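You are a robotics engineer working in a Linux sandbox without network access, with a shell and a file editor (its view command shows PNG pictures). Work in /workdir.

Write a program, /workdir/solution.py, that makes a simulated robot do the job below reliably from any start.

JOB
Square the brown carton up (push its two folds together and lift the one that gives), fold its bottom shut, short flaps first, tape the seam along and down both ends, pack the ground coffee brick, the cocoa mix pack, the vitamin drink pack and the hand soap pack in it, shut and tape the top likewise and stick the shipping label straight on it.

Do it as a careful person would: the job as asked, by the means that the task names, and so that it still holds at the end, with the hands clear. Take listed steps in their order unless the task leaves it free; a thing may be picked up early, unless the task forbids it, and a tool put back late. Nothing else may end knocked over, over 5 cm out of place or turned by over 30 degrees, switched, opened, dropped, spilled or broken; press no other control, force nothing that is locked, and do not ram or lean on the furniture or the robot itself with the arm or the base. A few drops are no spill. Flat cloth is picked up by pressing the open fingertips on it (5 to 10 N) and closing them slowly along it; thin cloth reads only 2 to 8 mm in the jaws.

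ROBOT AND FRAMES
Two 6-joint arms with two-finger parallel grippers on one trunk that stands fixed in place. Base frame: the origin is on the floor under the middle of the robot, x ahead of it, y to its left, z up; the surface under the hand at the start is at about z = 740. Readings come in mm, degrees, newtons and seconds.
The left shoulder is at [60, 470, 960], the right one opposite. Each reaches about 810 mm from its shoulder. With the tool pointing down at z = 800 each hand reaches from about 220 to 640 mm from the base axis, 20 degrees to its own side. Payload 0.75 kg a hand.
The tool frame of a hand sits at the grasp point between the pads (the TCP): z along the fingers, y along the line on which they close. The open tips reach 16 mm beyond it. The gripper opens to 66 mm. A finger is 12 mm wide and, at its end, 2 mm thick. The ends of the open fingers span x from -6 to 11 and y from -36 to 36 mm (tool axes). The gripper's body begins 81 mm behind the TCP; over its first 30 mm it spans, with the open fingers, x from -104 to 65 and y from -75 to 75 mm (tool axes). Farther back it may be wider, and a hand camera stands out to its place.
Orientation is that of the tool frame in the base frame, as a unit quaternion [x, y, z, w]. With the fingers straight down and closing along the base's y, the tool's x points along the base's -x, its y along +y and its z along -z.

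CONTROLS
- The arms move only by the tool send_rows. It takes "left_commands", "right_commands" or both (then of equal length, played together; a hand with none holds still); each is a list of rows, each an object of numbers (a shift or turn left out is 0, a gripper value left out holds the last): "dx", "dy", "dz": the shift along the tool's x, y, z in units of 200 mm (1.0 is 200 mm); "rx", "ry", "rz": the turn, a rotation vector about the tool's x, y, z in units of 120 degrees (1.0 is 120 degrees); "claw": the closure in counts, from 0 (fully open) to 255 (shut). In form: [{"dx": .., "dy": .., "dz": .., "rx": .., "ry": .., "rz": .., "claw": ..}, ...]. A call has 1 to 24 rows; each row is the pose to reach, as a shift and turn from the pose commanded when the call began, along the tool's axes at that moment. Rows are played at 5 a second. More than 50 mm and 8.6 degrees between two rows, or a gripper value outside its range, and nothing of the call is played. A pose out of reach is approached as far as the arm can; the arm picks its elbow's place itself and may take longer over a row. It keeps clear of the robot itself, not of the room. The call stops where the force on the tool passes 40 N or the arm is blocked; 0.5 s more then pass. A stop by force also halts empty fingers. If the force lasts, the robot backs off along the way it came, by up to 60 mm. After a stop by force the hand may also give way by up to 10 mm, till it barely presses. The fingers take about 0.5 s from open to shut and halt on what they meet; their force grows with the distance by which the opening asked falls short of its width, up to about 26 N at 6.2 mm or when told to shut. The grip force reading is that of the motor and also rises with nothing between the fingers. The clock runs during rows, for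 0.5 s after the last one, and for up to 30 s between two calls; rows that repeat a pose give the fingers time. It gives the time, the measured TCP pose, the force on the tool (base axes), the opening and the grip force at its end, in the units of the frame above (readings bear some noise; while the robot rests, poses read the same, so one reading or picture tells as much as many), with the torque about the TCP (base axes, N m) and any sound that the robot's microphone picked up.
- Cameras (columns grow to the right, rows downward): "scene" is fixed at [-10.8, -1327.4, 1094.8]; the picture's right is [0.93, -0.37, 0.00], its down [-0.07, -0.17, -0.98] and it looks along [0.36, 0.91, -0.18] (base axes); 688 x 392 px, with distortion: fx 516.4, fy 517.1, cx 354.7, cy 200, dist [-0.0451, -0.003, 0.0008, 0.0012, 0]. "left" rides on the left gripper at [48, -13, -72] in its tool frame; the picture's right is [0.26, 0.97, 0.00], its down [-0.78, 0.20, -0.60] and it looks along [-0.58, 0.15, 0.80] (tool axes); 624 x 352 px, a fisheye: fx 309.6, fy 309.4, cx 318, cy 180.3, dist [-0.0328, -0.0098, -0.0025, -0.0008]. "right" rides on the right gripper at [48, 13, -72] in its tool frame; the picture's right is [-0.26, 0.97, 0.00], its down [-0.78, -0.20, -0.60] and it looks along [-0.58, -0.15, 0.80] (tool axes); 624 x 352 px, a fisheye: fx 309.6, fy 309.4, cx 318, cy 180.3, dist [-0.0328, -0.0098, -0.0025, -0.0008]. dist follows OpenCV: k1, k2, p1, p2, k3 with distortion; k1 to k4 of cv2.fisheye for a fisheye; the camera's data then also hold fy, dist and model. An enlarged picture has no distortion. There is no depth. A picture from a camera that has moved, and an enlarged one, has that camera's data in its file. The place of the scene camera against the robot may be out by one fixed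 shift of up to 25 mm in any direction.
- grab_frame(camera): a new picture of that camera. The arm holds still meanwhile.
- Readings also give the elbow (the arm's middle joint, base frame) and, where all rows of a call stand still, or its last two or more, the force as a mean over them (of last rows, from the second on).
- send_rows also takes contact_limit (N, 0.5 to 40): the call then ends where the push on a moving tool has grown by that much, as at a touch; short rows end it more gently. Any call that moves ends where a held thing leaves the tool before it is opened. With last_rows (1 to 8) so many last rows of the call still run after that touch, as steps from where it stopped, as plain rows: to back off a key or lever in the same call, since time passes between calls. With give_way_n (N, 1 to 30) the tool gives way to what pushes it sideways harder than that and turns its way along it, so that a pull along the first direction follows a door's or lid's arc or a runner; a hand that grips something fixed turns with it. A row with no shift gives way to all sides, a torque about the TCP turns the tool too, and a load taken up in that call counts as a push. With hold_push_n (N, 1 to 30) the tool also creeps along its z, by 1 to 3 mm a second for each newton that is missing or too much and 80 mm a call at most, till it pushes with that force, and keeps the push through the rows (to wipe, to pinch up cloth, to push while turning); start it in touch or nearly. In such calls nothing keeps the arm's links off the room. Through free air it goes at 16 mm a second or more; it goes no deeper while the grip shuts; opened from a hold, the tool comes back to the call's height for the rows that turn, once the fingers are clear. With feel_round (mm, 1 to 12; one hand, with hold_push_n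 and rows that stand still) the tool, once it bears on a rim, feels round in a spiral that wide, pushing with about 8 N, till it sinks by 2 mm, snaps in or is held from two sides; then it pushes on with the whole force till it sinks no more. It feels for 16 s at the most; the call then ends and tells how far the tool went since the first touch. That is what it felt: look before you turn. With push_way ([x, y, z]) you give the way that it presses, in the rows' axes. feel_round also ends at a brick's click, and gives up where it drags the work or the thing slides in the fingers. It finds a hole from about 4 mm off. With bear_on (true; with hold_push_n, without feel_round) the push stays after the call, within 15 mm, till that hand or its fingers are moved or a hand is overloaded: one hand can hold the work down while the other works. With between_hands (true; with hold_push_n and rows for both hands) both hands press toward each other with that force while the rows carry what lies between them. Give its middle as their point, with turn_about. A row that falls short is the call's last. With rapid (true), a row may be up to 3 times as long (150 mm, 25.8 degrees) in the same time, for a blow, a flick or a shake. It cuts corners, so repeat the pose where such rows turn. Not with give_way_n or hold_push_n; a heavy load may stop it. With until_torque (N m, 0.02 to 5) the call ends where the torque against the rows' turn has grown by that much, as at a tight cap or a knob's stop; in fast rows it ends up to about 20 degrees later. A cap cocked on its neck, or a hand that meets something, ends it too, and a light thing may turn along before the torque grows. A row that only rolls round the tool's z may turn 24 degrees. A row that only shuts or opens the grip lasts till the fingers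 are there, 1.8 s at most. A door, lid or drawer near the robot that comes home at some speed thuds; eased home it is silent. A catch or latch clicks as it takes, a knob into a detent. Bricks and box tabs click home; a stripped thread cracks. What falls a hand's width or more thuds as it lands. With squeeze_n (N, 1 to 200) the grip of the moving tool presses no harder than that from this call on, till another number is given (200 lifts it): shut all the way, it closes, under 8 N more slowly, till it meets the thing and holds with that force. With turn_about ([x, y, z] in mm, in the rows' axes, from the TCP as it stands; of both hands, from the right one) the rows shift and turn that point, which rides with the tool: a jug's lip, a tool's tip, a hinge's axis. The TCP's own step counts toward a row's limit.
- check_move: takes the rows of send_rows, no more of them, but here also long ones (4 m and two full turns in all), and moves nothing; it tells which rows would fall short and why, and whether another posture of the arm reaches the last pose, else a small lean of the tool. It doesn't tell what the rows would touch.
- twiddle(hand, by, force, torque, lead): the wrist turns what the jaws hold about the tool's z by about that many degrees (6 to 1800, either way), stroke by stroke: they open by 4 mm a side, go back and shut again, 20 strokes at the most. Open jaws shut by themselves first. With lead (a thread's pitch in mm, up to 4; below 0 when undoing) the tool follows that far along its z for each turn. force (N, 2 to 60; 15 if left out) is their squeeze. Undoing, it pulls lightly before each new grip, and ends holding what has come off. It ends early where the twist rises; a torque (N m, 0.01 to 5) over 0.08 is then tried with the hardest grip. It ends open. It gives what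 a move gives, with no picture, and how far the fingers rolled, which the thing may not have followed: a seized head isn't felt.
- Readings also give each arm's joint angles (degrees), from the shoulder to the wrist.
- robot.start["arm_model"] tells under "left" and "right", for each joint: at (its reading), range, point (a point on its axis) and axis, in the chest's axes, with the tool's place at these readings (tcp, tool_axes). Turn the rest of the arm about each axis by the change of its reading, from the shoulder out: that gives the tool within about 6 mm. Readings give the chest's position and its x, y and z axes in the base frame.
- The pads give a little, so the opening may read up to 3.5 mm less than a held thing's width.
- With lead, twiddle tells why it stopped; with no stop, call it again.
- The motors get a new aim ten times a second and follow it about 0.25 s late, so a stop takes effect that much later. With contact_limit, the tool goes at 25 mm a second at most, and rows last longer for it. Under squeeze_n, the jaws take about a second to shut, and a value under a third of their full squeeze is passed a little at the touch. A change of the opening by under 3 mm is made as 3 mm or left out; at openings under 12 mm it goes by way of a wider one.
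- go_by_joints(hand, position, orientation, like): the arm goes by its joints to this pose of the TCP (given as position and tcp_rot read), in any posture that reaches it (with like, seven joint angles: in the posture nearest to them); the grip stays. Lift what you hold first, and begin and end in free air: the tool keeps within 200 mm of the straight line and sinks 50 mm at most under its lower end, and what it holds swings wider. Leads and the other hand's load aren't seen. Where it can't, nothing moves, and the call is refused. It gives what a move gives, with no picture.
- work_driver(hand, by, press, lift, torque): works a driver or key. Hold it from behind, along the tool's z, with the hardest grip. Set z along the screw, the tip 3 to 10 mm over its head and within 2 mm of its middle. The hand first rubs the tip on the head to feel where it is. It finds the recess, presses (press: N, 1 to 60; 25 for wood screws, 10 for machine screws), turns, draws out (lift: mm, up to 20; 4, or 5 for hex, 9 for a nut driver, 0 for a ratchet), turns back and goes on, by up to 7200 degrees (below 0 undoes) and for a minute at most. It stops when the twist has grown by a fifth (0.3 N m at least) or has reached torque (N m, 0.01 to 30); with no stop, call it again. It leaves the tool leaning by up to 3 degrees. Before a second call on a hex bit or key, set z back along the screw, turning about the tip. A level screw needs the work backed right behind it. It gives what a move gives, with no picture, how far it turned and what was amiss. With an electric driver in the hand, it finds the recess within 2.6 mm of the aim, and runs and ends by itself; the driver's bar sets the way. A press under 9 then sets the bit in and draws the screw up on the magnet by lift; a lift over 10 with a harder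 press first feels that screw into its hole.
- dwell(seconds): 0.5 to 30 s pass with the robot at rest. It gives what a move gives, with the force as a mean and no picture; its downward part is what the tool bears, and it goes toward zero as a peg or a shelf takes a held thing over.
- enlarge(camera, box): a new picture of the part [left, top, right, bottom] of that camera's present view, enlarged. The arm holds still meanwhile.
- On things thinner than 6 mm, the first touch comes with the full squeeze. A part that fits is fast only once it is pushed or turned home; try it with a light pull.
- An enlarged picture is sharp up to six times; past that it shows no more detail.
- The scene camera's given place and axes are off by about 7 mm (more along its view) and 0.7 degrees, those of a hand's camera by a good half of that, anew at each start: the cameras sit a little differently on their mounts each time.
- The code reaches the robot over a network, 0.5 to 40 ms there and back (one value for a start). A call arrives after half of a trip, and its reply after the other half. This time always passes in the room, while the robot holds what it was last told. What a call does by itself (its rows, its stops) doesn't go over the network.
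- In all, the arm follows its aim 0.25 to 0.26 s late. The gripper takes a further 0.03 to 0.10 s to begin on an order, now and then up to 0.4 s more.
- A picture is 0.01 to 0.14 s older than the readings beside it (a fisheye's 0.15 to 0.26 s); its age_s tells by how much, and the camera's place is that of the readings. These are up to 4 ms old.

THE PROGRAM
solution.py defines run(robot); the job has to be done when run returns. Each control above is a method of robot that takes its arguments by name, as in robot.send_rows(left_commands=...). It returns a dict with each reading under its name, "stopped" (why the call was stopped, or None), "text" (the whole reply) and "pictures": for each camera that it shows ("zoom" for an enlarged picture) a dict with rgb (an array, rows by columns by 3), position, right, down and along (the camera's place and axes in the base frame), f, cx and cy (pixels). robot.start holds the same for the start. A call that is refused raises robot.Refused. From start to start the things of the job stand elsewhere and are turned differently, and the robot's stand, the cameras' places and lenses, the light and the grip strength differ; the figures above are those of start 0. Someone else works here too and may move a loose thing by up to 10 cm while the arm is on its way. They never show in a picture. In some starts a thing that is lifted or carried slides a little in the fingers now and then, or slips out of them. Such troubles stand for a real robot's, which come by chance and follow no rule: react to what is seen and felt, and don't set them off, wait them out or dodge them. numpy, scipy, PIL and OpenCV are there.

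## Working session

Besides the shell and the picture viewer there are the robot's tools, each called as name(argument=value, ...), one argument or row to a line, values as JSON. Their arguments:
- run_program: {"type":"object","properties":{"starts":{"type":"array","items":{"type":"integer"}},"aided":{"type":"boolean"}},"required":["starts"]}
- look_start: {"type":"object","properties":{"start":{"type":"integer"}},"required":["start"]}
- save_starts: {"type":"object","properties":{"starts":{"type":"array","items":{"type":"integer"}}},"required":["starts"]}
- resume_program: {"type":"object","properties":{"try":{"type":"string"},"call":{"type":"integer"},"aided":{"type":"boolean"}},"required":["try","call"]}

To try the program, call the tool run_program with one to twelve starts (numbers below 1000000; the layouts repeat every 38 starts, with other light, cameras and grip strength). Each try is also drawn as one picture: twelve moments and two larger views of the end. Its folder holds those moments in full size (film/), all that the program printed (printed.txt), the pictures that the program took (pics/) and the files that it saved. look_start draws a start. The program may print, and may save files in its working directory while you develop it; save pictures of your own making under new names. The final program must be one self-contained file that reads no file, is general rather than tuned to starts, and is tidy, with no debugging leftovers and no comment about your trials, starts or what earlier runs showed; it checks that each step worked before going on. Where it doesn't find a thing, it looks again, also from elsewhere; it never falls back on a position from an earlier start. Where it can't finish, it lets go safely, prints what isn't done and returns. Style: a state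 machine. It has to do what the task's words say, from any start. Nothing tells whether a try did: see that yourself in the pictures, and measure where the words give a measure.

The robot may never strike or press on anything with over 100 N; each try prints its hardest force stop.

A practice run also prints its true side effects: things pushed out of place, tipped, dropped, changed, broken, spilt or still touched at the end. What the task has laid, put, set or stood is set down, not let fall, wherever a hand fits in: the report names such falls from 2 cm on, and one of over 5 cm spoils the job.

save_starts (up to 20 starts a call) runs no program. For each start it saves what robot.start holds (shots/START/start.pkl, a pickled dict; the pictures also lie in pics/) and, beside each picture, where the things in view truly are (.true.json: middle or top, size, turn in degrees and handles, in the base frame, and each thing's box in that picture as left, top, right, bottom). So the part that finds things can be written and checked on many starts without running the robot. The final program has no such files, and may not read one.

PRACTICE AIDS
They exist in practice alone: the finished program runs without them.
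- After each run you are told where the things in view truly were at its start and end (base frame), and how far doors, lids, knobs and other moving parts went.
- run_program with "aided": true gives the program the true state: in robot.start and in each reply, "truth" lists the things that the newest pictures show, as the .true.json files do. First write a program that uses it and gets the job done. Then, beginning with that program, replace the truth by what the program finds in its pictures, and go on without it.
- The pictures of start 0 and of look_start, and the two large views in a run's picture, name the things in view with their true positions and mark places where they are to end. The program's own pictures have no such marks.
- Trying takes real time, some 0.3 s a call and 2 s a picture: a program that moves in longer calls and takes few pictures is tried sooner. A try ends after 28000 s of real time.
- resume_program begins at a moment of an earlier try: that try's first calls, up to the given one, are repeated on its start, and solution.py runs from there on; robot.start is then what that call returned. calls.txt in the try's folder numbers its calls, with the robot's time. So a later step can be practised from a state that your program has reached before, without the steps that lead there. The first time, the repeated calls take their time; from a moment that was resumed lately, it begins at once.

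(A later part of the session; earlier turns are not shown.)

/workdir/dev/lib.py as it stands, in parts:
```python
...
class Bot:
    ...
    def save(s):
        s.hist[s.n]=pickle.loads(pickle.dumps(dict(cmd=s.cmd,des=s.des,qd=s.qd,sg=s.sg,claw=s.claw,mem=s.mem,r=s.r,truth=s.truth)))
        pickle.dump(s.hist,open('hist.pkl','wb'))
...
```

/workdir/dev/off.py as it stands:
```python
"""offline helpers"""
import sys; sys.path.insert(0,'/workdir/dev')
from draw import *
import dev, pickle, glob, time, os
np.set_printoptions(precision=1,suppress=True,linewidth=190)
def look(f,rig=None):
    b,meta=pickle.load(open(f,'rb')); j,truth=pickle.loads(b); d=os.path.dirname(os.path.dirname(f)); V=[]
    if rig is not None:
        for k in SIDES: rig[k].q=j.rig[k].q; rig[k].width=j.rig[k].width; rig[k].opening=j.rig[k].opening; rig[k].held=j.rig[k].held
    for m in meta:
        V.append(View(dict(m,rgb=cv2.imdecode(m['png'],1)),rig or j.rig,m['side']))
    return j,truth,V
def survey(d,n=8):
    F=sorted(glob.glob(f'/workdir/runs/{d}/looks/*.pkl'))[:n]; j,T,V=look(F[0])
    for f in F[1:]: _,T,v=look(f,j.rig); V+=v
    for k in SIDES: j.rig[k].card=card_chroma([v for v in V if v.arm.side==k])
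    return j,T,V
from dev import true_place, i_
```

View /workdir/runs/139_start131/film.png

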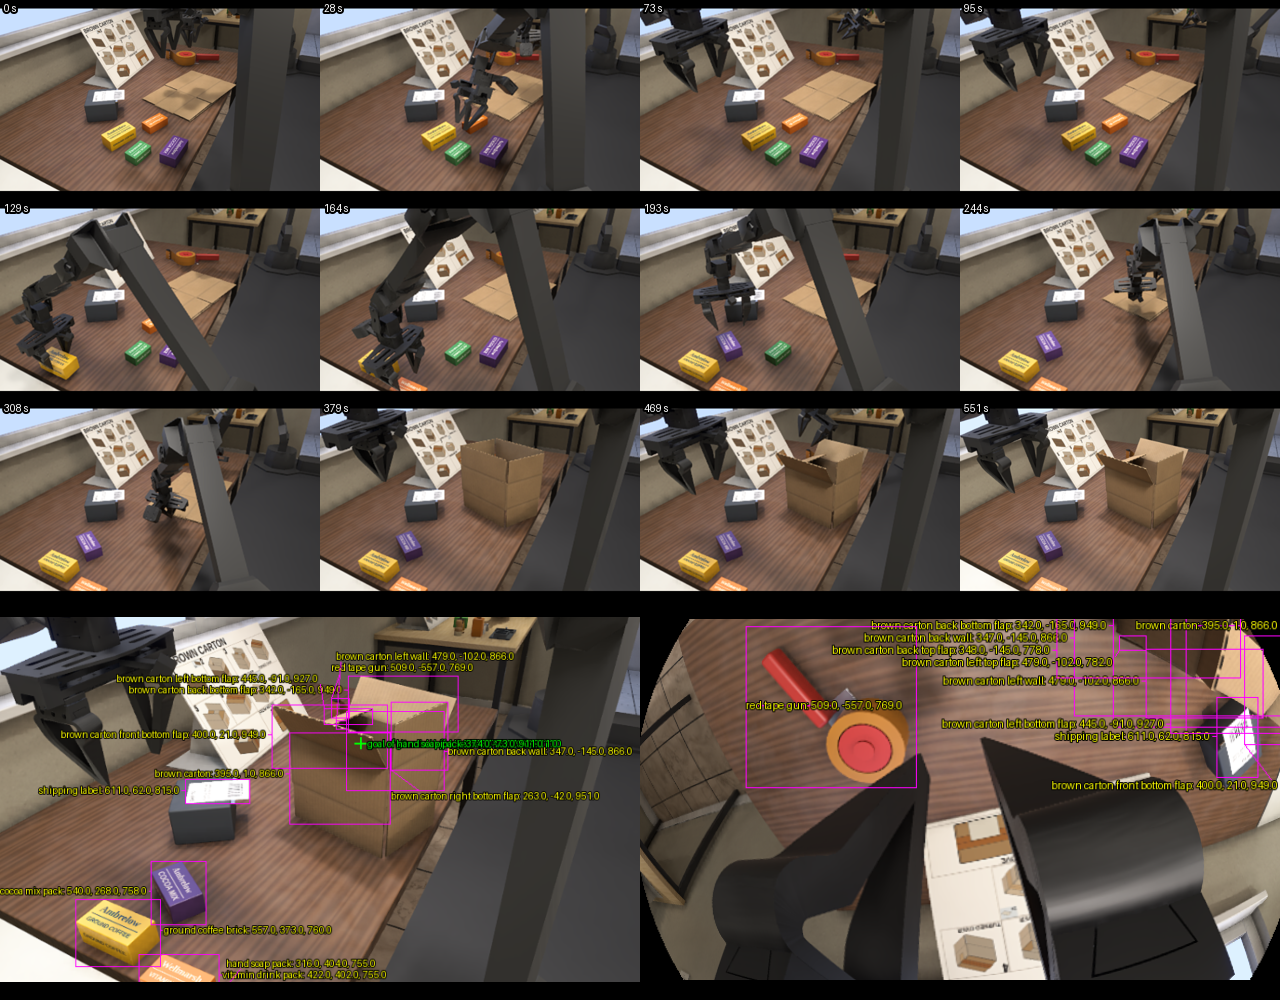

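```bash
cd /workdir && cat src/e_ways.py
```

```text
# ---------------------------------------------------------------------------------------------
# The poses of the hands for each piece of work
# ---------------------------------------------------------------------------------------------

END = vec(0, 0, 16)         # the end of the shut fingers, in the tool's frame
EDGE = vec(8.5, 0, 16)      # its edge on the camera's side


def toward_shoulder(side, point):
    return unit((SHOULDER[side] - point) * (1, 1, 0))


def reachable(side, M):
    """M, or, if the arm would be stretched there, a pose that is nearer to the shoulder."""
    return shift(M, max(0, reach(side, M) - 585) * 1.1 * toward_shoulder(side, M[:3, 3]))


def pack_grip(pack, flip, lean, offset):
    """A hand's pose on a pack, in the pack's frame. With a lean above zero the housing hangs low."""
    return pose(R=rot(Z, flip)) @ pose((offset, 0, pack.size[2] - 3), leant(-X, lean, X))


def top_press(side, point, lean, azimuth=0):
    """The shut fingers press on a level face, leant toward their shoulder with the camera's side down."""
    home = rot(Z, azimuth) @ toward_shoulder(side, point)
    return placed(point, leant(home, lean, home), EDGE)


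def drag_ways(side, points):
    return [[top_press(side, point, lean, azimuth) for point in points]
            for lean, azimuth in ((16, 0), (32, 0), (25, 40), (25, -40))]


def turning_points(first, last):
    """Where the hands press to turn the flat carton, in its frame: the left near its rim, the right beside it."""
    across = rot(Z, -first.values[2] - wrap(last.values[2] - first.values[2]) / 2) @ Y
    left = vec(Carton.WIDTH / 2, 0, 8) + across / (np.abs(across[:2]) / (150, 98)).max()
    return {LEFT: left, RIGHT: left - 190 * across}


def fixed_fold_stop(carton, wall, gap=0):
    """The left fingers at the fold that stays down; they lean, and at last draw, out of the rising wall's way."""
    lean, height, away = (np.interp(wall, (45, 62, 83, 90, 100), values) for values in
                          ((20, 27, 36, 37, 40), (3, 3, 3, 6, 25), (0, 0, 0, 14, 40)))
    return carton.frame() @ placed(vec(-Carton.LENGTH / 2 - gap - away, 0, height), leant(-X, lean, X), EDGE)


def rising_fold_push(carton, wall, gap=0):
    """The right fingers in the fold that gives; toward the end they lean over it."""
    s, c = sincos(wall)
    point = vec(Carton.LENGTH / 2 + Carton.WIDTH * c + gap, 0,
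                Carton.BOARD + Carton.WIDTH * s - np.interp(wall, (2, 25), (2.3, 3)))
    return carton.frame() @ placed(point, leant(X, np.interp(wall, (35, 62, 75, 90), (19, 3, -12, -22)), -X), EDGE)


def flap_pinch(carton, flap, angle, jaws, point, R):
    """A hand's pose on a flap at an angle, with the jaws set for another angle; point and R are in the flap's frame."""
    return pose(at(carton.flap(flap, angle), point), carton.flap(flap, jaws)[:3, :3] @ R)


def quarter_turn_way(carton, standing, lean, rise):
    """The right hand comes to the lying tube's upper bottom flap, lifts it by rise and stands it up.

    The tube's long side stays level, so that its weight does not twist it in the jaws.
    """
    straight, bent = (flap_pinch(carton, Carton.LEFT_FLAP, angle, -20, 54 * Z, leant(-X, lean, -X))
                      for angle in (0, -20))
    end = standing.flap(Carton.RIGHT_FLAP, 1) @ inv(carton.flap(Carton.LEFT_FLAP, -20)) @ bent
    grip, corners = inv(standing.frame()) @ end, at(inv(end), skin(standing.boxes(), 500))
    lying = bent @ inv(grip)
    spin, tip = wrap(standing.values[2] - yaw_of(lying)), math.degrees(math.atan2(lying[2, 1], lying[2, 2]))
    way = [shift(backed(straight, 48), 8 * Z), backed(straight, 30), straight, bent]
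    for t in np.linspace(0, 1, 11):
        R = rot(Z, yaw_of(lying) + t * spin) @ rot(X, (1 - t) * tip) @ grip[:3, :3]
        M = pose(bent[:3, 3] + t * (end - bent)[:3, 3], R)
        way.append(shift(M, (TABLE + rise - at(M, corners)[:, 2].min()) * Z))
    return way + [end]


def long_flap_pinch(carton, side, angle=None):
    """The hand pinches its long flap. It leans outward, to leave room for the other hand."""
    flap = Carton.LONG_FLAP[side]
    angle = carton.values[flap] if angle is None else angle
    R = leant(X, 20, X) if side == LEFT else leant(X, 5, -X)
    return flap_pinch(carton, flap, angle, min(angle, -14), 58 * Z, R)


def short_flap_pinch(carton, flap, angle):
    left = X if flap == Carton.FAR else -X
    return flap_pinch(carton, flap, angle, max(angle, 8), 18 * left + 67 * Z, leant(-left, 16, -left))


def short_flap_press(carton, flap, angle, lean, opening):
    """The outer finger's pad lies on a short flap."""
    left = X if flap == Carton.FAR else -X
    fingertip = END + opening / 2 * Y * (-1 if flap == Carton.FAR else 1)
    place = at(carton.flap(flap, angle), 16 * left + 52 * Z)
    return placed(place, carton.flap(flap, lean)[:3, :3] @ leant(-left, 16, -left), fingertip)


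def short_flaps_hold(carton):
    """The open left hand comes down on both short flaps: a fingertip on the far one, a finger's back on the near."""
    R = rot(X, -15) @ leant(-X, 30, -Y)
    fingertip = END + 34 * Y * np.sign(R[0, 1])
    return [carton.mouth() @ placed(vec(a, 36, z), R, fingertip) for a, z in ((58, 85), (58, 45), (54, 15), (47, -2))]


def long_flap_push(carton, side, angle):
    """The shut fingers push a long flap from outside."""
    R, along = (rot(Y, -15) @ leant(Y, 40, -Y), 45) if side == LEFT else (leant(-Y, 45, Y), 35)
    return placed(at(carton.flap(Carton.LONG_FLAP[side], angle), (along, -5, 58)), carton.mouth()[:3, :3] @ R, END)


def seam_span(carton, height):
    """The open left hand has a fingertip on each long flap."""
    return carton.mouth() @ placed(vec(-62, 0, height), rot(Z, -20) @ leant(-X, 38, -X), END)


def side_hold(carton, height):
    """The left hand presses on its long flap, out of the tape gun's way."""
    return carton.mouth() @ placed(vec(20, 52, height), leant(Y, 40, -Y), END)


GUN_GRIP = pose((-182, 34, -10), leant(-X, 30, X))
TAIL, HANGING = vec(-262, 34, 0), 305   # where the gun is taken to turn it over, and how far that is lifted
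HANDLE_DEPTH = 68    # how far the top of the held gun's handle lies below the hand's camera
ROLLER = 13     # how high the roller's middle is over the carton's mouth while it rolls on the flaps
TAPE_WAY = ((135, 32, 80), (145, 5, 85), (145, -48, 85), (120, 35, 82), (0, 13, 77), (-130, 13, 66), (-125, -50, 36))


def gun_at(carton, along, height, tilt):
    """The gun's pose with its roller on the seam's line and its handle raised by tilt from the near side."""
    return carton.mouth() @ pose((along, 0, height), rot(Y, tilt) @ rot(X, 90))


def tail_grip(place, facing, raised, lean, lift=0):
    """The hand's pose on the tail of a gun that is raised from its place about its head, and pivots in the jaws.

    The hand leans toward the tail's side. With facing 1 its camera is on the head's side, with -1 on the other.
    """
    heading, head = unit(place[:3, 0] * (1, 1, 0)), np.r_[at(place, (5, 34, 0))[:2], TABLE]
    point = head + rot(np.cross(Z, heading), raised) @ (at(place, TAIL) - head)
    return reachable(RIGHT, pose(point + lift * Z, leant(-heading, lean, facing * heading)))


def hanging_way(place, facing, lean, last_lean):
    """The hand comes to a lying gun's tail, and lifts it till the gun hangs from it."""
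    M = tail_grip(place, facing, 0, lean, 1)
    return [backed(M, 50), M, tail_grip(place, facing, 0, last_lean, HANGING)]


def laying_way(place, facing):
    """The hand tips the hanging gun forward, sets its head on the table and lowers its tail."""
    stages = [(0, -20, HANGING), (0, 45, HANGING), (76, 45, 40)]
    stages += [(raised, 30 + raised / 5, 3) for raised in range(75, -1, -15)]
    return [tail_grip(place, facing, *stage) for stage in stages]


def half_turn_way(carton, side):
    """An open hand's fingertips come to a long wall, roll the carton over close above the table, and leave.

    Only the pads hold by friction, so the fingers stay nearly level.
    """
    outward, above, below = SIGN[side] * Y, 67, 112

    def clamp(roll, lift, gap=0):
        s, c = sincos(roll)
        height = 114 * s + max(below * c, -above * c) + lift
        tip = outward * (Carton.WIDTH / 2 + Carton.BOARD + gap + 1.5 * abs(c))
        axis = pose(height * Z, rot(Y, roll + (0 if side == LEFT else 20)))
        return carton.frame() @ axis @ placed(tip, leant(outward, 90 - 10 * c, Z), TIP)

    return [clamp(0, 30, 30), clamp(0, 0, 6), clamp(0, 0)] + [clamp(roll, 30) for roll in range(0, 181, 20)] + \
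        [clamp(180, 2), clamp(180, 5, 15), clamp(180, 50, 45)]


def packing_way(carton, pack, grip):
    """The left hand's poses that bring a pack in over the left flap, and to its quarter of the floor.

    The hand leans toward the carton's middle, where there is room for it, and the pack with it.
    """
    end, row = pack.quarter
    turn = rot(Z, 0 if grip[0, 0] * end > 0 else 180)

    def hand(aside, height, roll):
        edge = vec(0, -row * pack.size[1] / 2, 0)
        place = vec(end * 50, aside, Carton.FLOOR + height) + edge
        return carton.frame() @ pose(place, rot(X, row * roll)) @ pose(-edge, turn) @ grip

    return [hand(20 + row * 15, 185, 6), hand(row * 18, 95, 12), hand(row * 36, 30, 18), hand(row * 38, 7, 18)]


def label_grip(twist):
    """The left hand's pose on the label's end, in the label's frame. It comes from aside by twist."""
    return placed(vec(-40, 0, 0), rot(Z, twist) @ aim(X, -Y), TIP)


def label_way(place, stages):
    """The label's frames while the fingertips on its end go through stages (along, height, pitch) over a place."""
    return [place @ pose((along, 0, height), rot(Y, pitch)) @ pose(40 * X) for along, height, pitch in stages]


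def peeling_way(feeder, grip):
    """The jaws come nearly level over the label's free end, and draw it off upward."""
    stages = (-85, 14, 15), (-67, 6, 15), (-40, 0, 15), (-43, 14, 20), (-55, 50, 24), (-65, 115, 24)
    return [M @ grip for M in label_way(feeder.label_place(), stages)]


def sticking_way(carton, grip):
    """The label's hanging end touches first, and the rest of it is laid down toward the hand."""
    stages = (-18, 90, 24), (-20, 58, 24), (-30, 38, 24), (-39, 20, 24), (-45, 5, 24)
    return [M @ grip for M in label_way(carton.label_place(), stages)]


def label_press(place, along, across):
    return top_press(RIGHT, at(place, (along, across, 0)), 14, 25)
```

```bash
cd /workdir && sed -n 262,296p src/h_skills.py && grep -n "def pinch" -A 14 src/h_skills.py; sed -n 255,300p runs/139_start131/calls.txt | cut -c1-220; ls runs/139_start131/pics | tail -32 | tr '\n' ' '; ls runs/139_start131/film
```

```text
        standing = self.landing()
        self.rest(LEFT)
        for rise in (55, 125):
            ways = [quarter_turn_way(carton, standing, lean, rise) for lean in (20, 10, 30)]
            outline = at(inv(ways[0][-1]), skin(standing.boxes(), 40))
            if min(clearance(at(M, outline), self.obstacles(carton)[2:], 30) for M in ways[0][5:-1]) > 20:
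                break
        way = self.approach(RIGHT, ways, 50)
        end = way[-1]
        rig.move({RIGHT: way[1:3]}, 12)
        self.pinch({RIGHT: way[3]})
        carton.stance, carton.values = standing.stance, standing.values
        arm.held = Held(carton, arm, inv(end) @ carton.frame())
        rig.move({RIGHT: way[4]}, 12)
        rig.move({RIGHT: way[5:-1] + [shift(end, 45 * Z)]}, 24, 5)
        rig.settle(RIGHT)
        rig.move({RIGHT: [shift(end, 15 * Z), shift(end, 2 * Z)]}, 7)
        rig.grip(RIGHT, 44, 3)
        arm.held = None
        self.withdraw([RIGHT], 60, 0)

    def spread_at(self, spot):
        """Takes the standing carton by both long flaps, draws it to a spot, trues it up and spreads those flaps."""
        rig, carton = self.rig, self.carton
        stages = [carton.moved(place) for place in np.linspace(carton.values[:3], spot, 5)]
        if carton.stance == "upturned":
            past_square = 90 + 10 * np.sign(90 - carton.values[Carton.WALL])
            stages += [carton.moved(spot, wall=wall) for wall in (past_square, 90)]
        ways = {}
        for side in SIDES:
            angle = min(carton.values[Carton.LONG_FLAP[side]], -14)
            ways[side] = [long_flap_pinch(carton, side)] + [long_flap_pinch(stage, side, angle) for stage in stages]
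            ways[side] += [long_flap_pinch(stages[-1], side, spread) for spread in (-45, -60, -75, -55, -36)]
            self.approach(side, [[backed(ways[side][0], 50)] + ways[side]], 44)
        rig.settle(*SIDES)
251:    def pinch(self, poses):
252-        """Shuts the jaws on flaps, and moves the hands to where the flaps lie flat in the jaws."""
253-        self.rig.stay(poses, 2, dict.fromkeys(poses, SHUT), squeeze_n=FULL_SQUEEZE)
254-        self.rig.move(poses, 7)
255-        for side in poses:
256-            if not self.rig[side].grasps(self.carton):
257-                raise Trouble(f"the {side} hand has no flap in its jaws")
258-
259-    def quarter_turn(self):
260-        """Lifts the lying tube by its upper bottom flap, and stands it on its top flaps."""
261-        rig, carton, arm = self.rig, self.carton, self.rig[RIGHT]
262-        standing = self.landing()
263-        self.rest(LEFT)
264-        for rise in (55, 125):
265-            ways = [quarter_turn_way(carton, standing, lean, rise) for lean in (20, 10, 30)]
255 425.9 s send_rows
256 428.2 s send_rows
257 431.5 s send_rows
258 434.1 s send_rows
259 436.0 s send_rows
260 437.1 s dwell
261 437.1 s grab_frame
262 440.5 s send_rows
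263 441.5 s dwell
264 441.5 s grab_frame
265 445.4 s send_rows
266 446.7 s send_rows
267 448.1 s send_rows
268 448.8 s send_rows
269 450.1 s send_rows
270 452.5 s send_rows
271 453.8 s send_rows
272 454.6 s go_by_joints
273 455.3 s go_by_joints
274 456.1 s send_rows
275 459.0 s send_rows
276 461.4 s send_rows
277 462.4 s dwell
278 462.4 s grab_frame
279 464.0 s send_rows
280 465.0 s dwell
281 465.1 s grab_frame
282 469.0 s send_rows
283 470.6 s send_rows
284 471.9 s send_rows
285 472.6 s send_rows
286 473.9 s send_rows
287 476.3 s send_rows
288 477.4 s send_rows
289 478.2 s go_by_joints
290 478.9 s go_by_joints
291 479.7 s send_rows
292 482.5 s send_rows
293 484.9 s send_rows
294 485.9 s dwell
295 485.9 s grab_frame
296 487.5 s send_rows
297 488.6 s dwell
298 488.6 s grab_frame
299 492.8 s send_rows
300 494.1 s send_rows
258_right.json 258_right.png 261_right.json 261_right.png 264_right.json 264_right.png 267_right.json 267_right.png 284_right.json 284_right.png 287_right.json 287_right.png 298_right.json 298_right.png 301_right.json 301_right.png 316_right.json 316_right.png 319_right.json 319_right.png 334_right.json 334_right.png 337_right.json 337_right.png 352_right.json 352_right.png 355_right.json 355_right.png 370_right.json 370_right.png 373_right.json 373_right.png 00_0s.png
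01_28s.png
02_73s.png
03_95s.png
04_129s.png
05_164s.png
06_193s.png
07_244s.png
08_308s.png
09_379s.png
10_469s.png
11_551s.png
```

```bash
cd /workdir && cat dev/stub.py | head -20; ls dev an; cat an/off.py; sed -n 1,140p dev/harness.py 2>/dev/null
```

```text
import sys
sys.path.insert(0,'/workdir/dev')
def run(robot):
    import exp, contextlib, traceback
    with open('out.txt','w') as f, contextlib.redirect_stdout(f):
        try: exp.run(robot)
        except Exception: print(traceback.format_exc()[-900:])
an:
cal1.pkl
cal1.py
cal2.py
cal3.py
cl1.py
col.pkl
col.py
col2.py
design.py
drop.py
drop2.py
drop3.py
drops.py
dry.py
ed1.py
edge.py
erect.py
fl.py
fl2.py
fl3.py
fl4.py
fric.py
fric2.py
g2.py
g3.py
g4.py
gun1.py
heldfit.py
hist.py
hs.py
hs2.py
insp.py
lab.py
layouts.py
lb.py
lf.py
lint.py
lv.py
near.py
packfit.py
packs.py
plan1.py
plat.py
prof.py
rel.py
sag.pkl
sag.py
sag2.py
sag3.py
sf.py
sing.py
spots.py
sub.py
sum.py
sv.py
sv2.py
t1.py
t3.py
t4.py
t5.py
t6.py
t7.py
tab2.py
tables.py
tapes.py
tc.py
tips.py
tips2.py
tp2.py
tp3.py
turn.py
turn1.py
turn2.py
tz.py

dev:
__pycache__
cal18.pkl
cam.py
cfg.py
dev.py
draw.py
exp.py
exp_survey.py
fitcam.py
job.py
kin.py
lib.py
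off.py
peek.py
steps.py
stub.py
trial.pycat: an/off.py: No such file or directory
```

```bash
cd /workdir && cat dev/exp.py dev/off.py; cat an/tc.py; cat runs/139_start131/pics/284_right.json | head -c 600; grep -n "def grasps" -A 8 src/c_rig.py; grep -n "grasp" src/b_things.py
```

```text
"""Practice harness round job.Job: checkpoints, logs of the views, comparison with the truth."""
import pickle, time, os, glob, importlib
import job
from job import *
np.set_printoptions(precision=1,suppress=True,linewidth=190)
class Spy:
    def __init__(s,robot,n=0,truth=None):
        s.robot=robot; s.n=n; s.start=robot.start; s.Refused=robot.Refused; s.truth=truth or {}; s.fresh=set(); s.pics={}; s.clock=robot.start.get('clock',0); s.note(robot.start)
    def note(s,r):
        if 'truth' in r:
            for t in r['truth']: s.truth[t['name']]=t
            s.fresh={t['name'] for t in r['truth']}
        s.clock=r.get('clock',s.clock)
    def __getattr__(s,name):
        def f(**kw):
            s.n+=1; r=getattr(s.robot,name)(**kw); s.note(r); s.pics.update(r.get('pictures') or {})
            for l in r['text'].split('\n'):
                if l.startswith(('stopped','heard')) or 'out of reach' in l or 'itself' in l: print(f'   ! {s.n} {l[:130]}')
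            return r
        return f
def snapshot(j):
    spy=j.rig.robot; j.rig.robot=None; b=pickle.dumps((j,spy.truth)); j.rig.robot=spy; return b
def run(robot):
    import dev
    dev.run(robot)
"""offline helpers"""
import sys; sys.path.insert(0,'/workdir/dev')
from draw import *
import dev, pickle, glob, time, os
np.set_printoptions(precision=1,suppress=True,linewidth=190)
def look(f,rig=None):
    b,meta=pickle.load(open(f,'rb')); j,truth=pickle.loads(b); d=os.path.dirname(os.path.dirname(f)); V=[]
    if rig is not None:
        for k in SIDES: rig[k].q=j.rig[k].q; rig[k].width=j.rig[k].width; rig[k].opening=j.rig[k].opening; rig[k].held=j.rig[k].held
    for m in meta:
        V.append(View(dict(m,rgb=cv2.imdecode(m['png'],1)),rig or j.rig,m['side']))
    return j,truth,V
def survey(d,n=8):
    F=sorted(glob.glob(f'/workdir/runs/{d}/looks/*.pkl'))[:n]; j,T,V=look(F[0])
    for f in F[1:]: _,T,v=look(f,j.rig); V+=v
    for k in SIDES: j.rig[k].card=card_chroma([v for v in V if v.arm.side==k])
    return j,T,V
from dev import true_place, i_
import sys; sys.path.insert(0,'/workdir/dev')
from off import *
ims=[]
for a in sys.argv[2:]:
    r,n=a.split('@'); j,T,V=look(f'runs/{r}/looks/{int(n):04d}.pkl'); im=V[0].rgb.astype(np.uint8).copy(); cv2.putText(im,a,(5,15),0,.5,(0,255,0)); ims.append(im)
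sheet(ims,int(sys.argv[1]))
{"position": [309.7, -276.3, 1185.2], "right": [0.5391, 0.6791, 0.4983], "down": [0.8161, -0.5674, -0.1097], "along": [0.2083, 0.4659, -0.86], "f": 309.6, "cx": 318.0, "cy": 180.3, "fy": 309.4, "dist": [-0.0328, -0.0098, -0.0025, -0.0008], "model": "fisheye", "age_s": 0.169}76:    def grasps(self, thing):
77-        return thing.grasp[0] < self.width < thing.grasp[1]
78-
79-    def postures(self, M):
80-        return [q - self.errors[:6] for q in inverse(self.side, shift(M, -self.errors[6:9]))]
81-
82-    def follow(self, poses, q):
83-        """The joint angles for a row of poses, each as near as can be to those before."""
84-        track = []
26:    grasp = (-1, 8)     # between what the jaws read while they hold it
73:        self.grasp, self.opening = (size[1] - 6, size[1] + 3), min(OPEN, size[1] + 14)
137:    hand, squeeze, grasp, opening = RIGHT, FULL_SQUEEZE, (16, 27), 48
180:    name, tint, top, period, grasp = "carton", "card", TABLE + 10, 180, (0.8, 8)
```

```bash
cd /workdir && python3 - <<'E'
from PIL import Image
import glob
fs=['runs/139_start131/pics/%03d_right.png'%k for k in (264,267,284,287,298,301)]
W,H=624,352
im=Image.new('RGB',(2*W,3*H))
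for i,f in enumerate(fs): im.paste(Image.open(f).convert('RGB'),((i%2)*W,(i//2)*H))
im.save('pics/s.png')
E
```

```text
(no output)
```

View /workdir/pics/s.png

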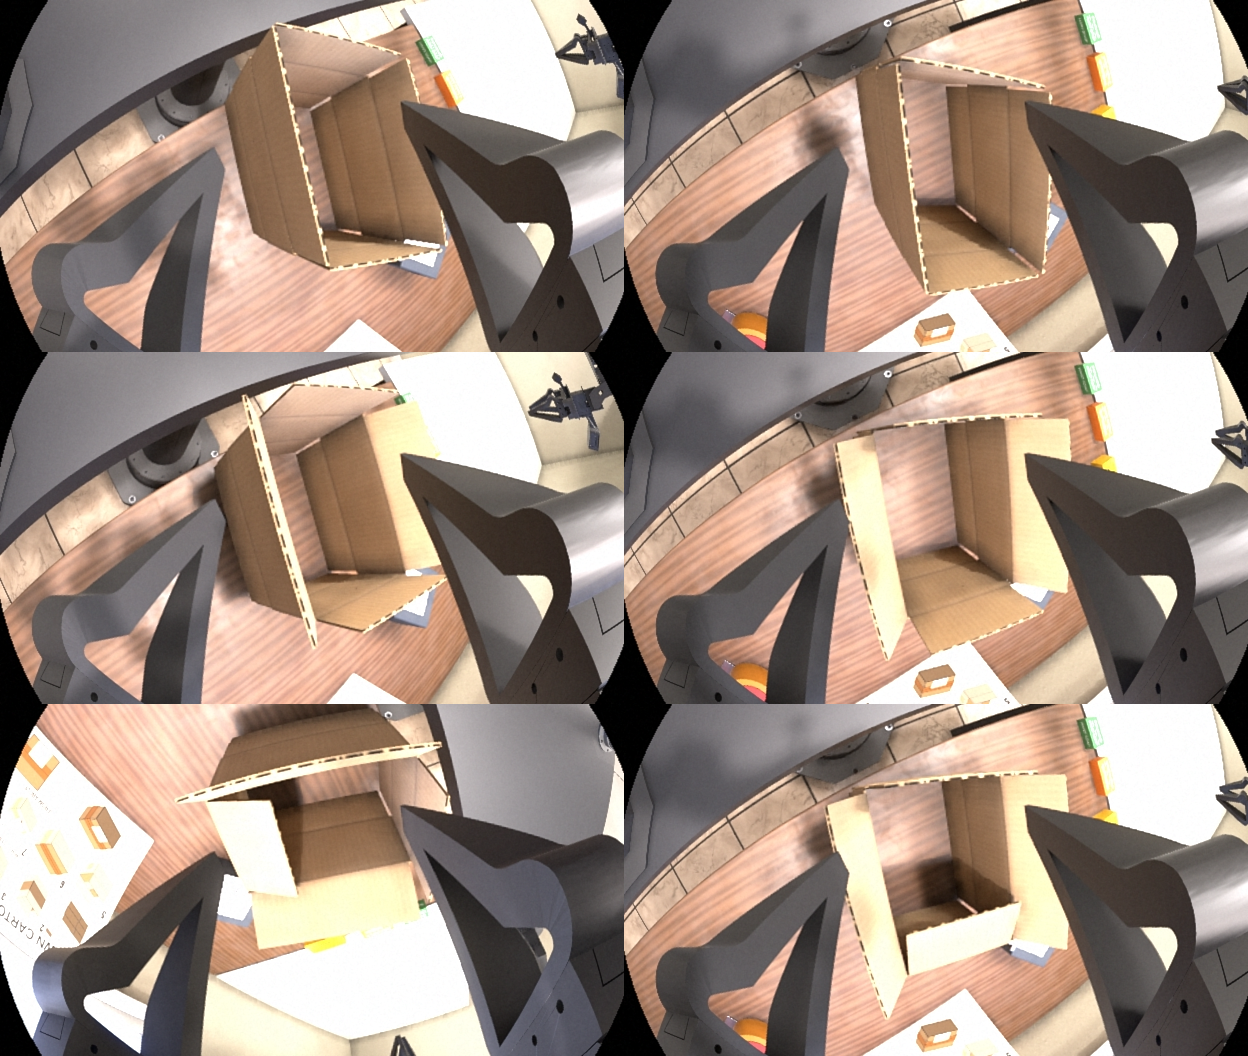

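```bash
cd /workdir && cat dev/dev.py; sed -n 405,466p src/d_sight.py
```

```text
from exp import *
import cfg
def true_place(T,t):
    if isinstance(t,Pack): a=T[t.name]; return vec(*a['centre'][:2],a['yaw'])
    if isinstance(t,Carton): a=T['brown carton']; return vec(*a['centre'][:2],a['yaw'])
    if isinstance(t,(Feeder,Label)): a=T['shipping label']; return vec(*a['centre'][:2],a['yaw']+90)
    a=T['red tape gun']; return vec(*at(flat_pose(*a['centre'][:2],a['yaw']),[142,-51,0])[:2],a['yaw'])
def i_(v): return str(np.round(v).astype(int).tolist()).replace(' ','')
class DevRig(Rig):
    def send(s,steps,options):
        n=len(next(iter(steps.values()))); k=getattr(cfg,'FINE',0) or n
        for i in range(0,n,k):
            try: Rig.send(s,{a:b[i:i+k] for a,b in steps.items()},options)
            finally: DevRig.job.trace(steps)
class Dev(Job):
    def say(s,*a): print(f'  {s.rig.robot.n}',*a,flush=True)
    def look(s,*sides):
        spy=s.rig.robot; V=Job.look(s,*sides)
        meta=[dict(side=v.arm.side,png=cv2.imencode('.png',spy.pics[v.arm.side]['rgb'])[1],f=v.focus[0],fy=v.focus[1],cx=v.middle[0],cy=v.middle[1],dist=v.distortion[-2::-1]) for i,v in enumerate(V)]
        os.makedirs('looks',exist_ok=True); pickle.dump((snapshot(s),meta),open(f'looks/{spy.n:04d}.pkl','wb')); return V
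    def measure(s,thing,views,*a,**k):
        v0=thing.values.copy(); ok=Job.measure(s,thing,views,*a,**k); T=s.rig.robot.truth; e=''
        try:
            if isinstance(thing,Held): e='err'+i_(at(thing.frame(),at(inv(thing.thing.frame()),thing.thing.middle()))-T[thing.name.replace('tape gun','red tape gun')]['centre'])
            elif isinstance(thing,Carton) and s.carton.stance!='flat': return ok
            else: d=thing.values[:3]-true_place(T,thing); d[2]=wrap(d[2],180); e='err'+i_(d)
        except KeyError: pass
        s.say('see',thing.name[:6],('' if ok>FITS else 'BAD ')+'%d/%d'%s.support,i_(thing.values),'by',i_(thing.values-v0),e); return ok
    def true_carton(s):
        T=s.rig.robot.truth; a=T.get('brown carton')
        if not a: return ''
        o=f"T{i_(a['centre'])} yaw {a['yaw']:.0f} tilt {a['tilt']:.0f} "
        o+=' '.join(f"{n.split()[2][0]}{n.split()[3][0].upper()}{v['now']:.0f}" for n,v in sorted(T.items()) if 'now' in v and n.startswith('brown') and abs(v['now'])>.9 and ('wall' not in n or 'left' in n))
        return o
    def zoom(s,P,w=getattr(cfg,"W",80),name=None):
        spy=s.rig.robot; c=pickle.load(open(f'/workdir/shots/{cfg.START}/start.pkl','rb'))['pictures']['scene']; d=P-c['position']; z=d@c['along']
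        x,y=c['cx']+c['f']*(d@c['right'])/z,c['cy']+c['f']*(d@c['down'])/z
        r=spy.robot.enlarge(camera='scene',box=[int(x-w/2),int(y-w*.4),int(x+w/2),int(y+w*.4)]); spy.n+=1
        cv2.imwrite(f'v_{name or spy.n}.png',r['pictures']['zoom']['rgb'][...,::-1])
    def trace(s,steps):
        spy=s.rig.robot
        if s.state.name not in cfg.TRACE: return
        if cfg.PICS and (P:=cfg.PICS(s,steps)) is not None: s.zoom(P)
        F=inv(s.carton.frame() if s.carton.lies() else s.carton.mouth()); o=''
        for k in steps: a=s.rig[k]; o+=f"{k[0]}{i_(at(F@a.tool(),END))} lag{i_(F[:3,:3]@a.lag())} F{i_(F[:3,:3]@a.force)} w{a.width:.0f} "
        h=s.rig[RIGHT].held
        if h and h.name=='tape gun' and s.state.name!='TAPE_SEAM':
            t=spy.truth['red tape gun']; M=inv(s.rig[RIGHT].tool()); c,hd=at(M,t['centre']),at(M,t['handles'][0]); d=unit((c-hd)*(1,0,1))
            s.say('roller gun z %.0f tilt %d'%(t['centre'][2],t['tilt']),'pivot %.0f along %.0f depth %.0f'%(np.degrees(np.arctan2(d[2],d[0]))-30,-hd@d,hd[0]*d[2]-hd[2]*d[0]),'y %.0f %.0f'%(c[1],hd[1]),'w',s.rig[RIGHT].width,'g',i_(10*M[:3,:3]@-Z),'red tape gun' in spy.fresh); return
        if h and h.name=='tape gun' and RIGHT in steps:
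            t=spy.truth['red tape gun']; G=h.frame(); c=at(G,[-142,51,0]); e=unit(vec(*t['centre'])-t['handles'][0]); a=unit(c-at(G,[-235,34,0]))
            R=turn_matrix(np.degrees(np.cross(a,e))); tr0=vec(*t['centre'])+R@(G[:3,3]-c)
            rl=min(np.arange(-25,25,.5),key=lambda r:abs(np.degrees(np.arccos((rot(e,r)@R@G[:3,2])[2]))-t['tilt'])+abs(r)*.02+abs(wrap(yaw_of(pose(R=rot(e,r)@R@G[:3,:3]))-t['yaw']))*.3*abs((R@G[:3,0])[:2]@(R@G[:3,0])[:2]))
            R=rot(e,rl)@R; tr=vec(*t['centre'])+R@(G[:3,3]-c)
            tv=s.true_values(); C=s.carton.moved(tv[:3]).mouth(); Ft=inv(C); ar=s.rig[RIGHT]
            s.say('roller',i_(at(F,G[:3,3])),'true',i_(at(Ft,tr)),'tilt %.0f'%np.degrees(np.arctan2(-(R@G[:3,0])[2],(Ft[:3,:3]@R@G[:3,0])[0])),'lag',i_(F[:3,:3]@ar.lag()),'w%.1f'%ar.width,'roll',rl,'axis',i_(57*(Ft[:3,:3]@R@G[:3,2])[::2]),'box',i_(np.r_[at(F,C[:3,3])[:2],tv[2]-s.carton.values[2],spy.truth['brown carton']['centre'][2]%100])); return
        if s.state.name=='STOW_PACK':
            h=s.rig[LEFT].held
            if not h: return
            t=spy.truth[h.name]; tv=s.true_values(); C=s.carton.moved(tv[:3]).frame(); a=s.rig[LEFT]
            s.say('pack',i_(at(inv(s.carton.frame()),h.middle())),'true',i_(at(inv(C),t['centre'])),'tilt',t['tilt'],'yaw',int(wrap(t['yaw']-tv[2],180)),'lag',i_(a.lag()),'F',i_(a.force),'box',i_(tv)); return
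        if 'LABEL' in s.state.name:
            t=spy.truth['shipping label']; tv=s.true_values(); L=s.carton.moved(tv[:3]).label_place()
            s.say(o,'label',i_(at(inv(L),t['centre'])),'yaw %.0f tilt %.0f'%(wrap(t['yaw']+90-tv[2],180),t['tilt']),i_(np.array(t['foot_top_z'])-L[2,3]),'box',i_(tv[:3])); return
        s.say(o,s.true_carton())
    def step(s):
        DevRig.job=s; s.rig.__class__=DevRig
        spy=s.rig.robot; os.makedirs('ck',exist_ok=True); open(f'ck/{spy.n:04d}_{s.state.name}_t{spy.clock:.0f}.pkl','wb').write(snapshot(s))
        print(f'{spy.n} t={spy.clock:.0f} {s.state.name}',flush=True)
        if s.state.name in cfg.STOP and spy.n!=s.first: raise SystemError('stop')
        return Job.step(s)
    def true_values(s):
        T=s.rig.robot.truth; a=T['brown carton']; c=s.carton; th=T['brown carton left wall']['now']
        if c.lies(): return np.r_[a['centre'][:2],a['yaw'],th,0,0,0,0]
        end='top' if c.stance=='upright' else 'bottom'; yaw=wrap(a['yaw'],180); th=180-th if end=='top' else th; sn,cs=sincos(th)
        mid=vec(*a['centre'])-rot(Z,yaw)@vec(75*cs,75*sn+1.8,0); names=('right','left','front','back') if end=='top' else ('left','right','front','back')
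        return np.r_[mid[:2],yaw,th,[T.get(f'brown carton {n} {end} flap',{'now':np.nan})['now'] for n in names]]
    def inspect(s,*guesses):
        Job.inspect(s,*guesses); t=s.true_values(); e=np.nan_to_num(s.carton.values-t); e[2]=wrap(e[2],180)
        s.say('insp %.2f'%s.share,s.carton.stance[:5],i_(s.carton.values),'err',i_(e),'' if s.rig.robot.truth['brown carton']['tilt'] in (0,90) else 'tilt %s'%s.rig.robot.truth['brown carton']['tilt'])
def load_ck(f):
    j,truth=pickle.load(open(f,'rb'))
    nm=f.split('/')[-1][5:].split('_t')[0]
    if '/ck/' in f and nm in State.__members__: j.state=State[nm]
    class R: start=pickle.load(open('/workdir/shots/0/start.pkl','rb'))
    n=Job(R)
    for a,b in [(j,n),(j.rig,n.rig)]+list(zip(j.things(),n.things()))+[(j.rig[k],n.rig[k]) for k in SIDES]:
        for k,v in b.__dict__.items(): a.__dict__.setdefault(k,v)
    if j.packing_spot is None and j.closing_spot is not None:
        keep=j.closing_spot,j.squaring_spot; j.choose_spots(); j.closing_spot,j.squaring_spot=keep
    return j,truth
def run(robot):
    if robot.start.get('clock',0)>0:
        def d(f):
            if abs(int(f.split('_t')[-1][:-4])-robot.start['clock'])>4: return 1e9
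            j=pickle.load(open(f,'rb'))[0]; return round(sum(norm(j.rig[k].reported[:3,3]-robot.start[k+'_position']) for k in SIDES),1) if 'left_position' in robot.start else 0
        f=min(sorted(glob.glob('/workdir/runs/*/ck/*'),reverse=True),key=d); j,truth=load_ck(f); print(d(f),end=' ')
        if d(f)>8: raise Exception('no checkpoint')
        print('from',f); j.rig.robot=Spy(robot,int(f.split('/')[-1][:4]),truth); j.visits.clear()
    else: j=Dev(Spy(robot))
    j.first=j.rig.robot.n
    try: j.run()
    except SystemError: pass
import trial
if hasattr(trial,'patch'): trial.patch(Dev)
def halt(*a,**k): raise SystemError('halt')
for n in getattr(cfg,'HALT',()): setattr(Dev,n,halt)
    rim = at(gun.parts(gun.values)[0].place, [(along, 28, 0) for along in (-12, 0, 12)])
    return sample(view.tint("red"), view.project(rim)).max() > 0.6


def handle_marks(view):
    """How far aside of the camera the outer edge of the held gun's red handle shows, and how far ahead its end."""
    place, red = view.arm.tool() @ inv(GUN_GRIP), view.tint("red") * (view.rgb[..., 0] - view.rgb[..., 1])
    eye, (x, y, _) = at(inv(place), view.eye()), GUN_GRIP[:3, 3]

    def last_red(first, direction):
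        points = first + np.outer(np.arange(0, 45, 0.25), direction)
        profile = sample(red, view.project(at(place, points)))
        return (points[profile > max(20, 0.4 * profile.max())] @ direction).max(initial=first @ direction)

    edge = np.median([last_red(vec(x + step, y - 22, 8), Y) for step in (-9, -6, -3)])
    return max(edge - eye[1], 10), last_red(vec(x - 5, edge - 16, 8), X) - eye[0]


def tape_shows(view, points, across):
    """Whether both halves of the tape show at each of these points of its track, by their colour or their gloss."""
    gains = []
    for side in (-1, 1):
        probes = points[:, None] + side * np.outer((9, 15, 38, 44, 50), across)     # two on the tape, three beside it
        logs = np.log(4 + sample(view.rgb, view.project(probes)))
        change = logs[:, :2] - np.median(logs[:, 2:], 1, keepdims=True)
        shade = np.minimum(change.mean(2, keepdims=True), 0)
        gains.append(np.linalg.norm(change - shade, axis=2).max(1))
    print("   gains", np.round(np.min(gains, 0) * 100).astype(int)) #DEV
    return np.min(gains, 0) > 0.09


def slit_darkness(carton, views):
    """How much darker a flat carton is where the slits between its upper flaps should be, than beside them."""
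    along = Carton.WIDTH - Carton.LENGTH / 2 + np.arange(-12, 12.1, 1.0)
    across = np.r_[-118:-58:4, 60:120:4]
    points = at(carton.frame(), np.stack(np.meshgrid(along, across, [10], indexing="ij"), -1).reshape(-1, 3))
    dips = [0]
    for view in views:
        seen = view.sees(points).reshape(len(along), -1).all(0)
        if seen.sum() > 5:
            profile = sample(view.rgb, view.project(points)).mean(1).reshape(len(along), -1)[:, seen].mean(1)
            dips.append(1 - profile.min() / np.median(profile))
    return np.mean(dips)


def table_limits(views):
    """The table's near and left edges, and boxes for the leaflet that stands at its back."""
    area = WHOLE_TABLE
    wood, count = top_view(views, "wood", TABLE, area)

    def edge(profile, places, low, high, otherwise):
        steps = np.convolve(profile, np.r_[[0.2] * 5, [-0.2] * 5], "same") * ((places > low) & (places < high))
        return places[steps.argmax()] if steps.max() > 0.25 else otherwise

    middle, beside = np.abs(area.y + 100) < 350, np.abs(area.x - 480) < 180
    near = edge(np.percentile(wood[:, middle], 60, axis=1), area.x, 150, 340, 200)
    left = edge(-np.percentile(wood[beside], 60, axis=0), area.y, 180, 700, 450)
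    last = np.array([area.x[(column > 0.2) & (area.x < 830)].max(initial=0) for column in wood.T])
    blocked = (last > 520) & (last < 800) & (area.y > -700) & (area.y < left - 50) & (count[area.x < 830][-1] > 0)
    feet = [(last[band][blocked[band]].min(), area.y[band].mean(), TABLE)
            for band in np.array_split(np.arange(len(last)), len(last) // 20) if blocked[band].sum() > 4]
    return near, left, [box(pose(foot, rot(Y, 25)), (0, 150), span(100), (0, 330)) for foot in feet]
```

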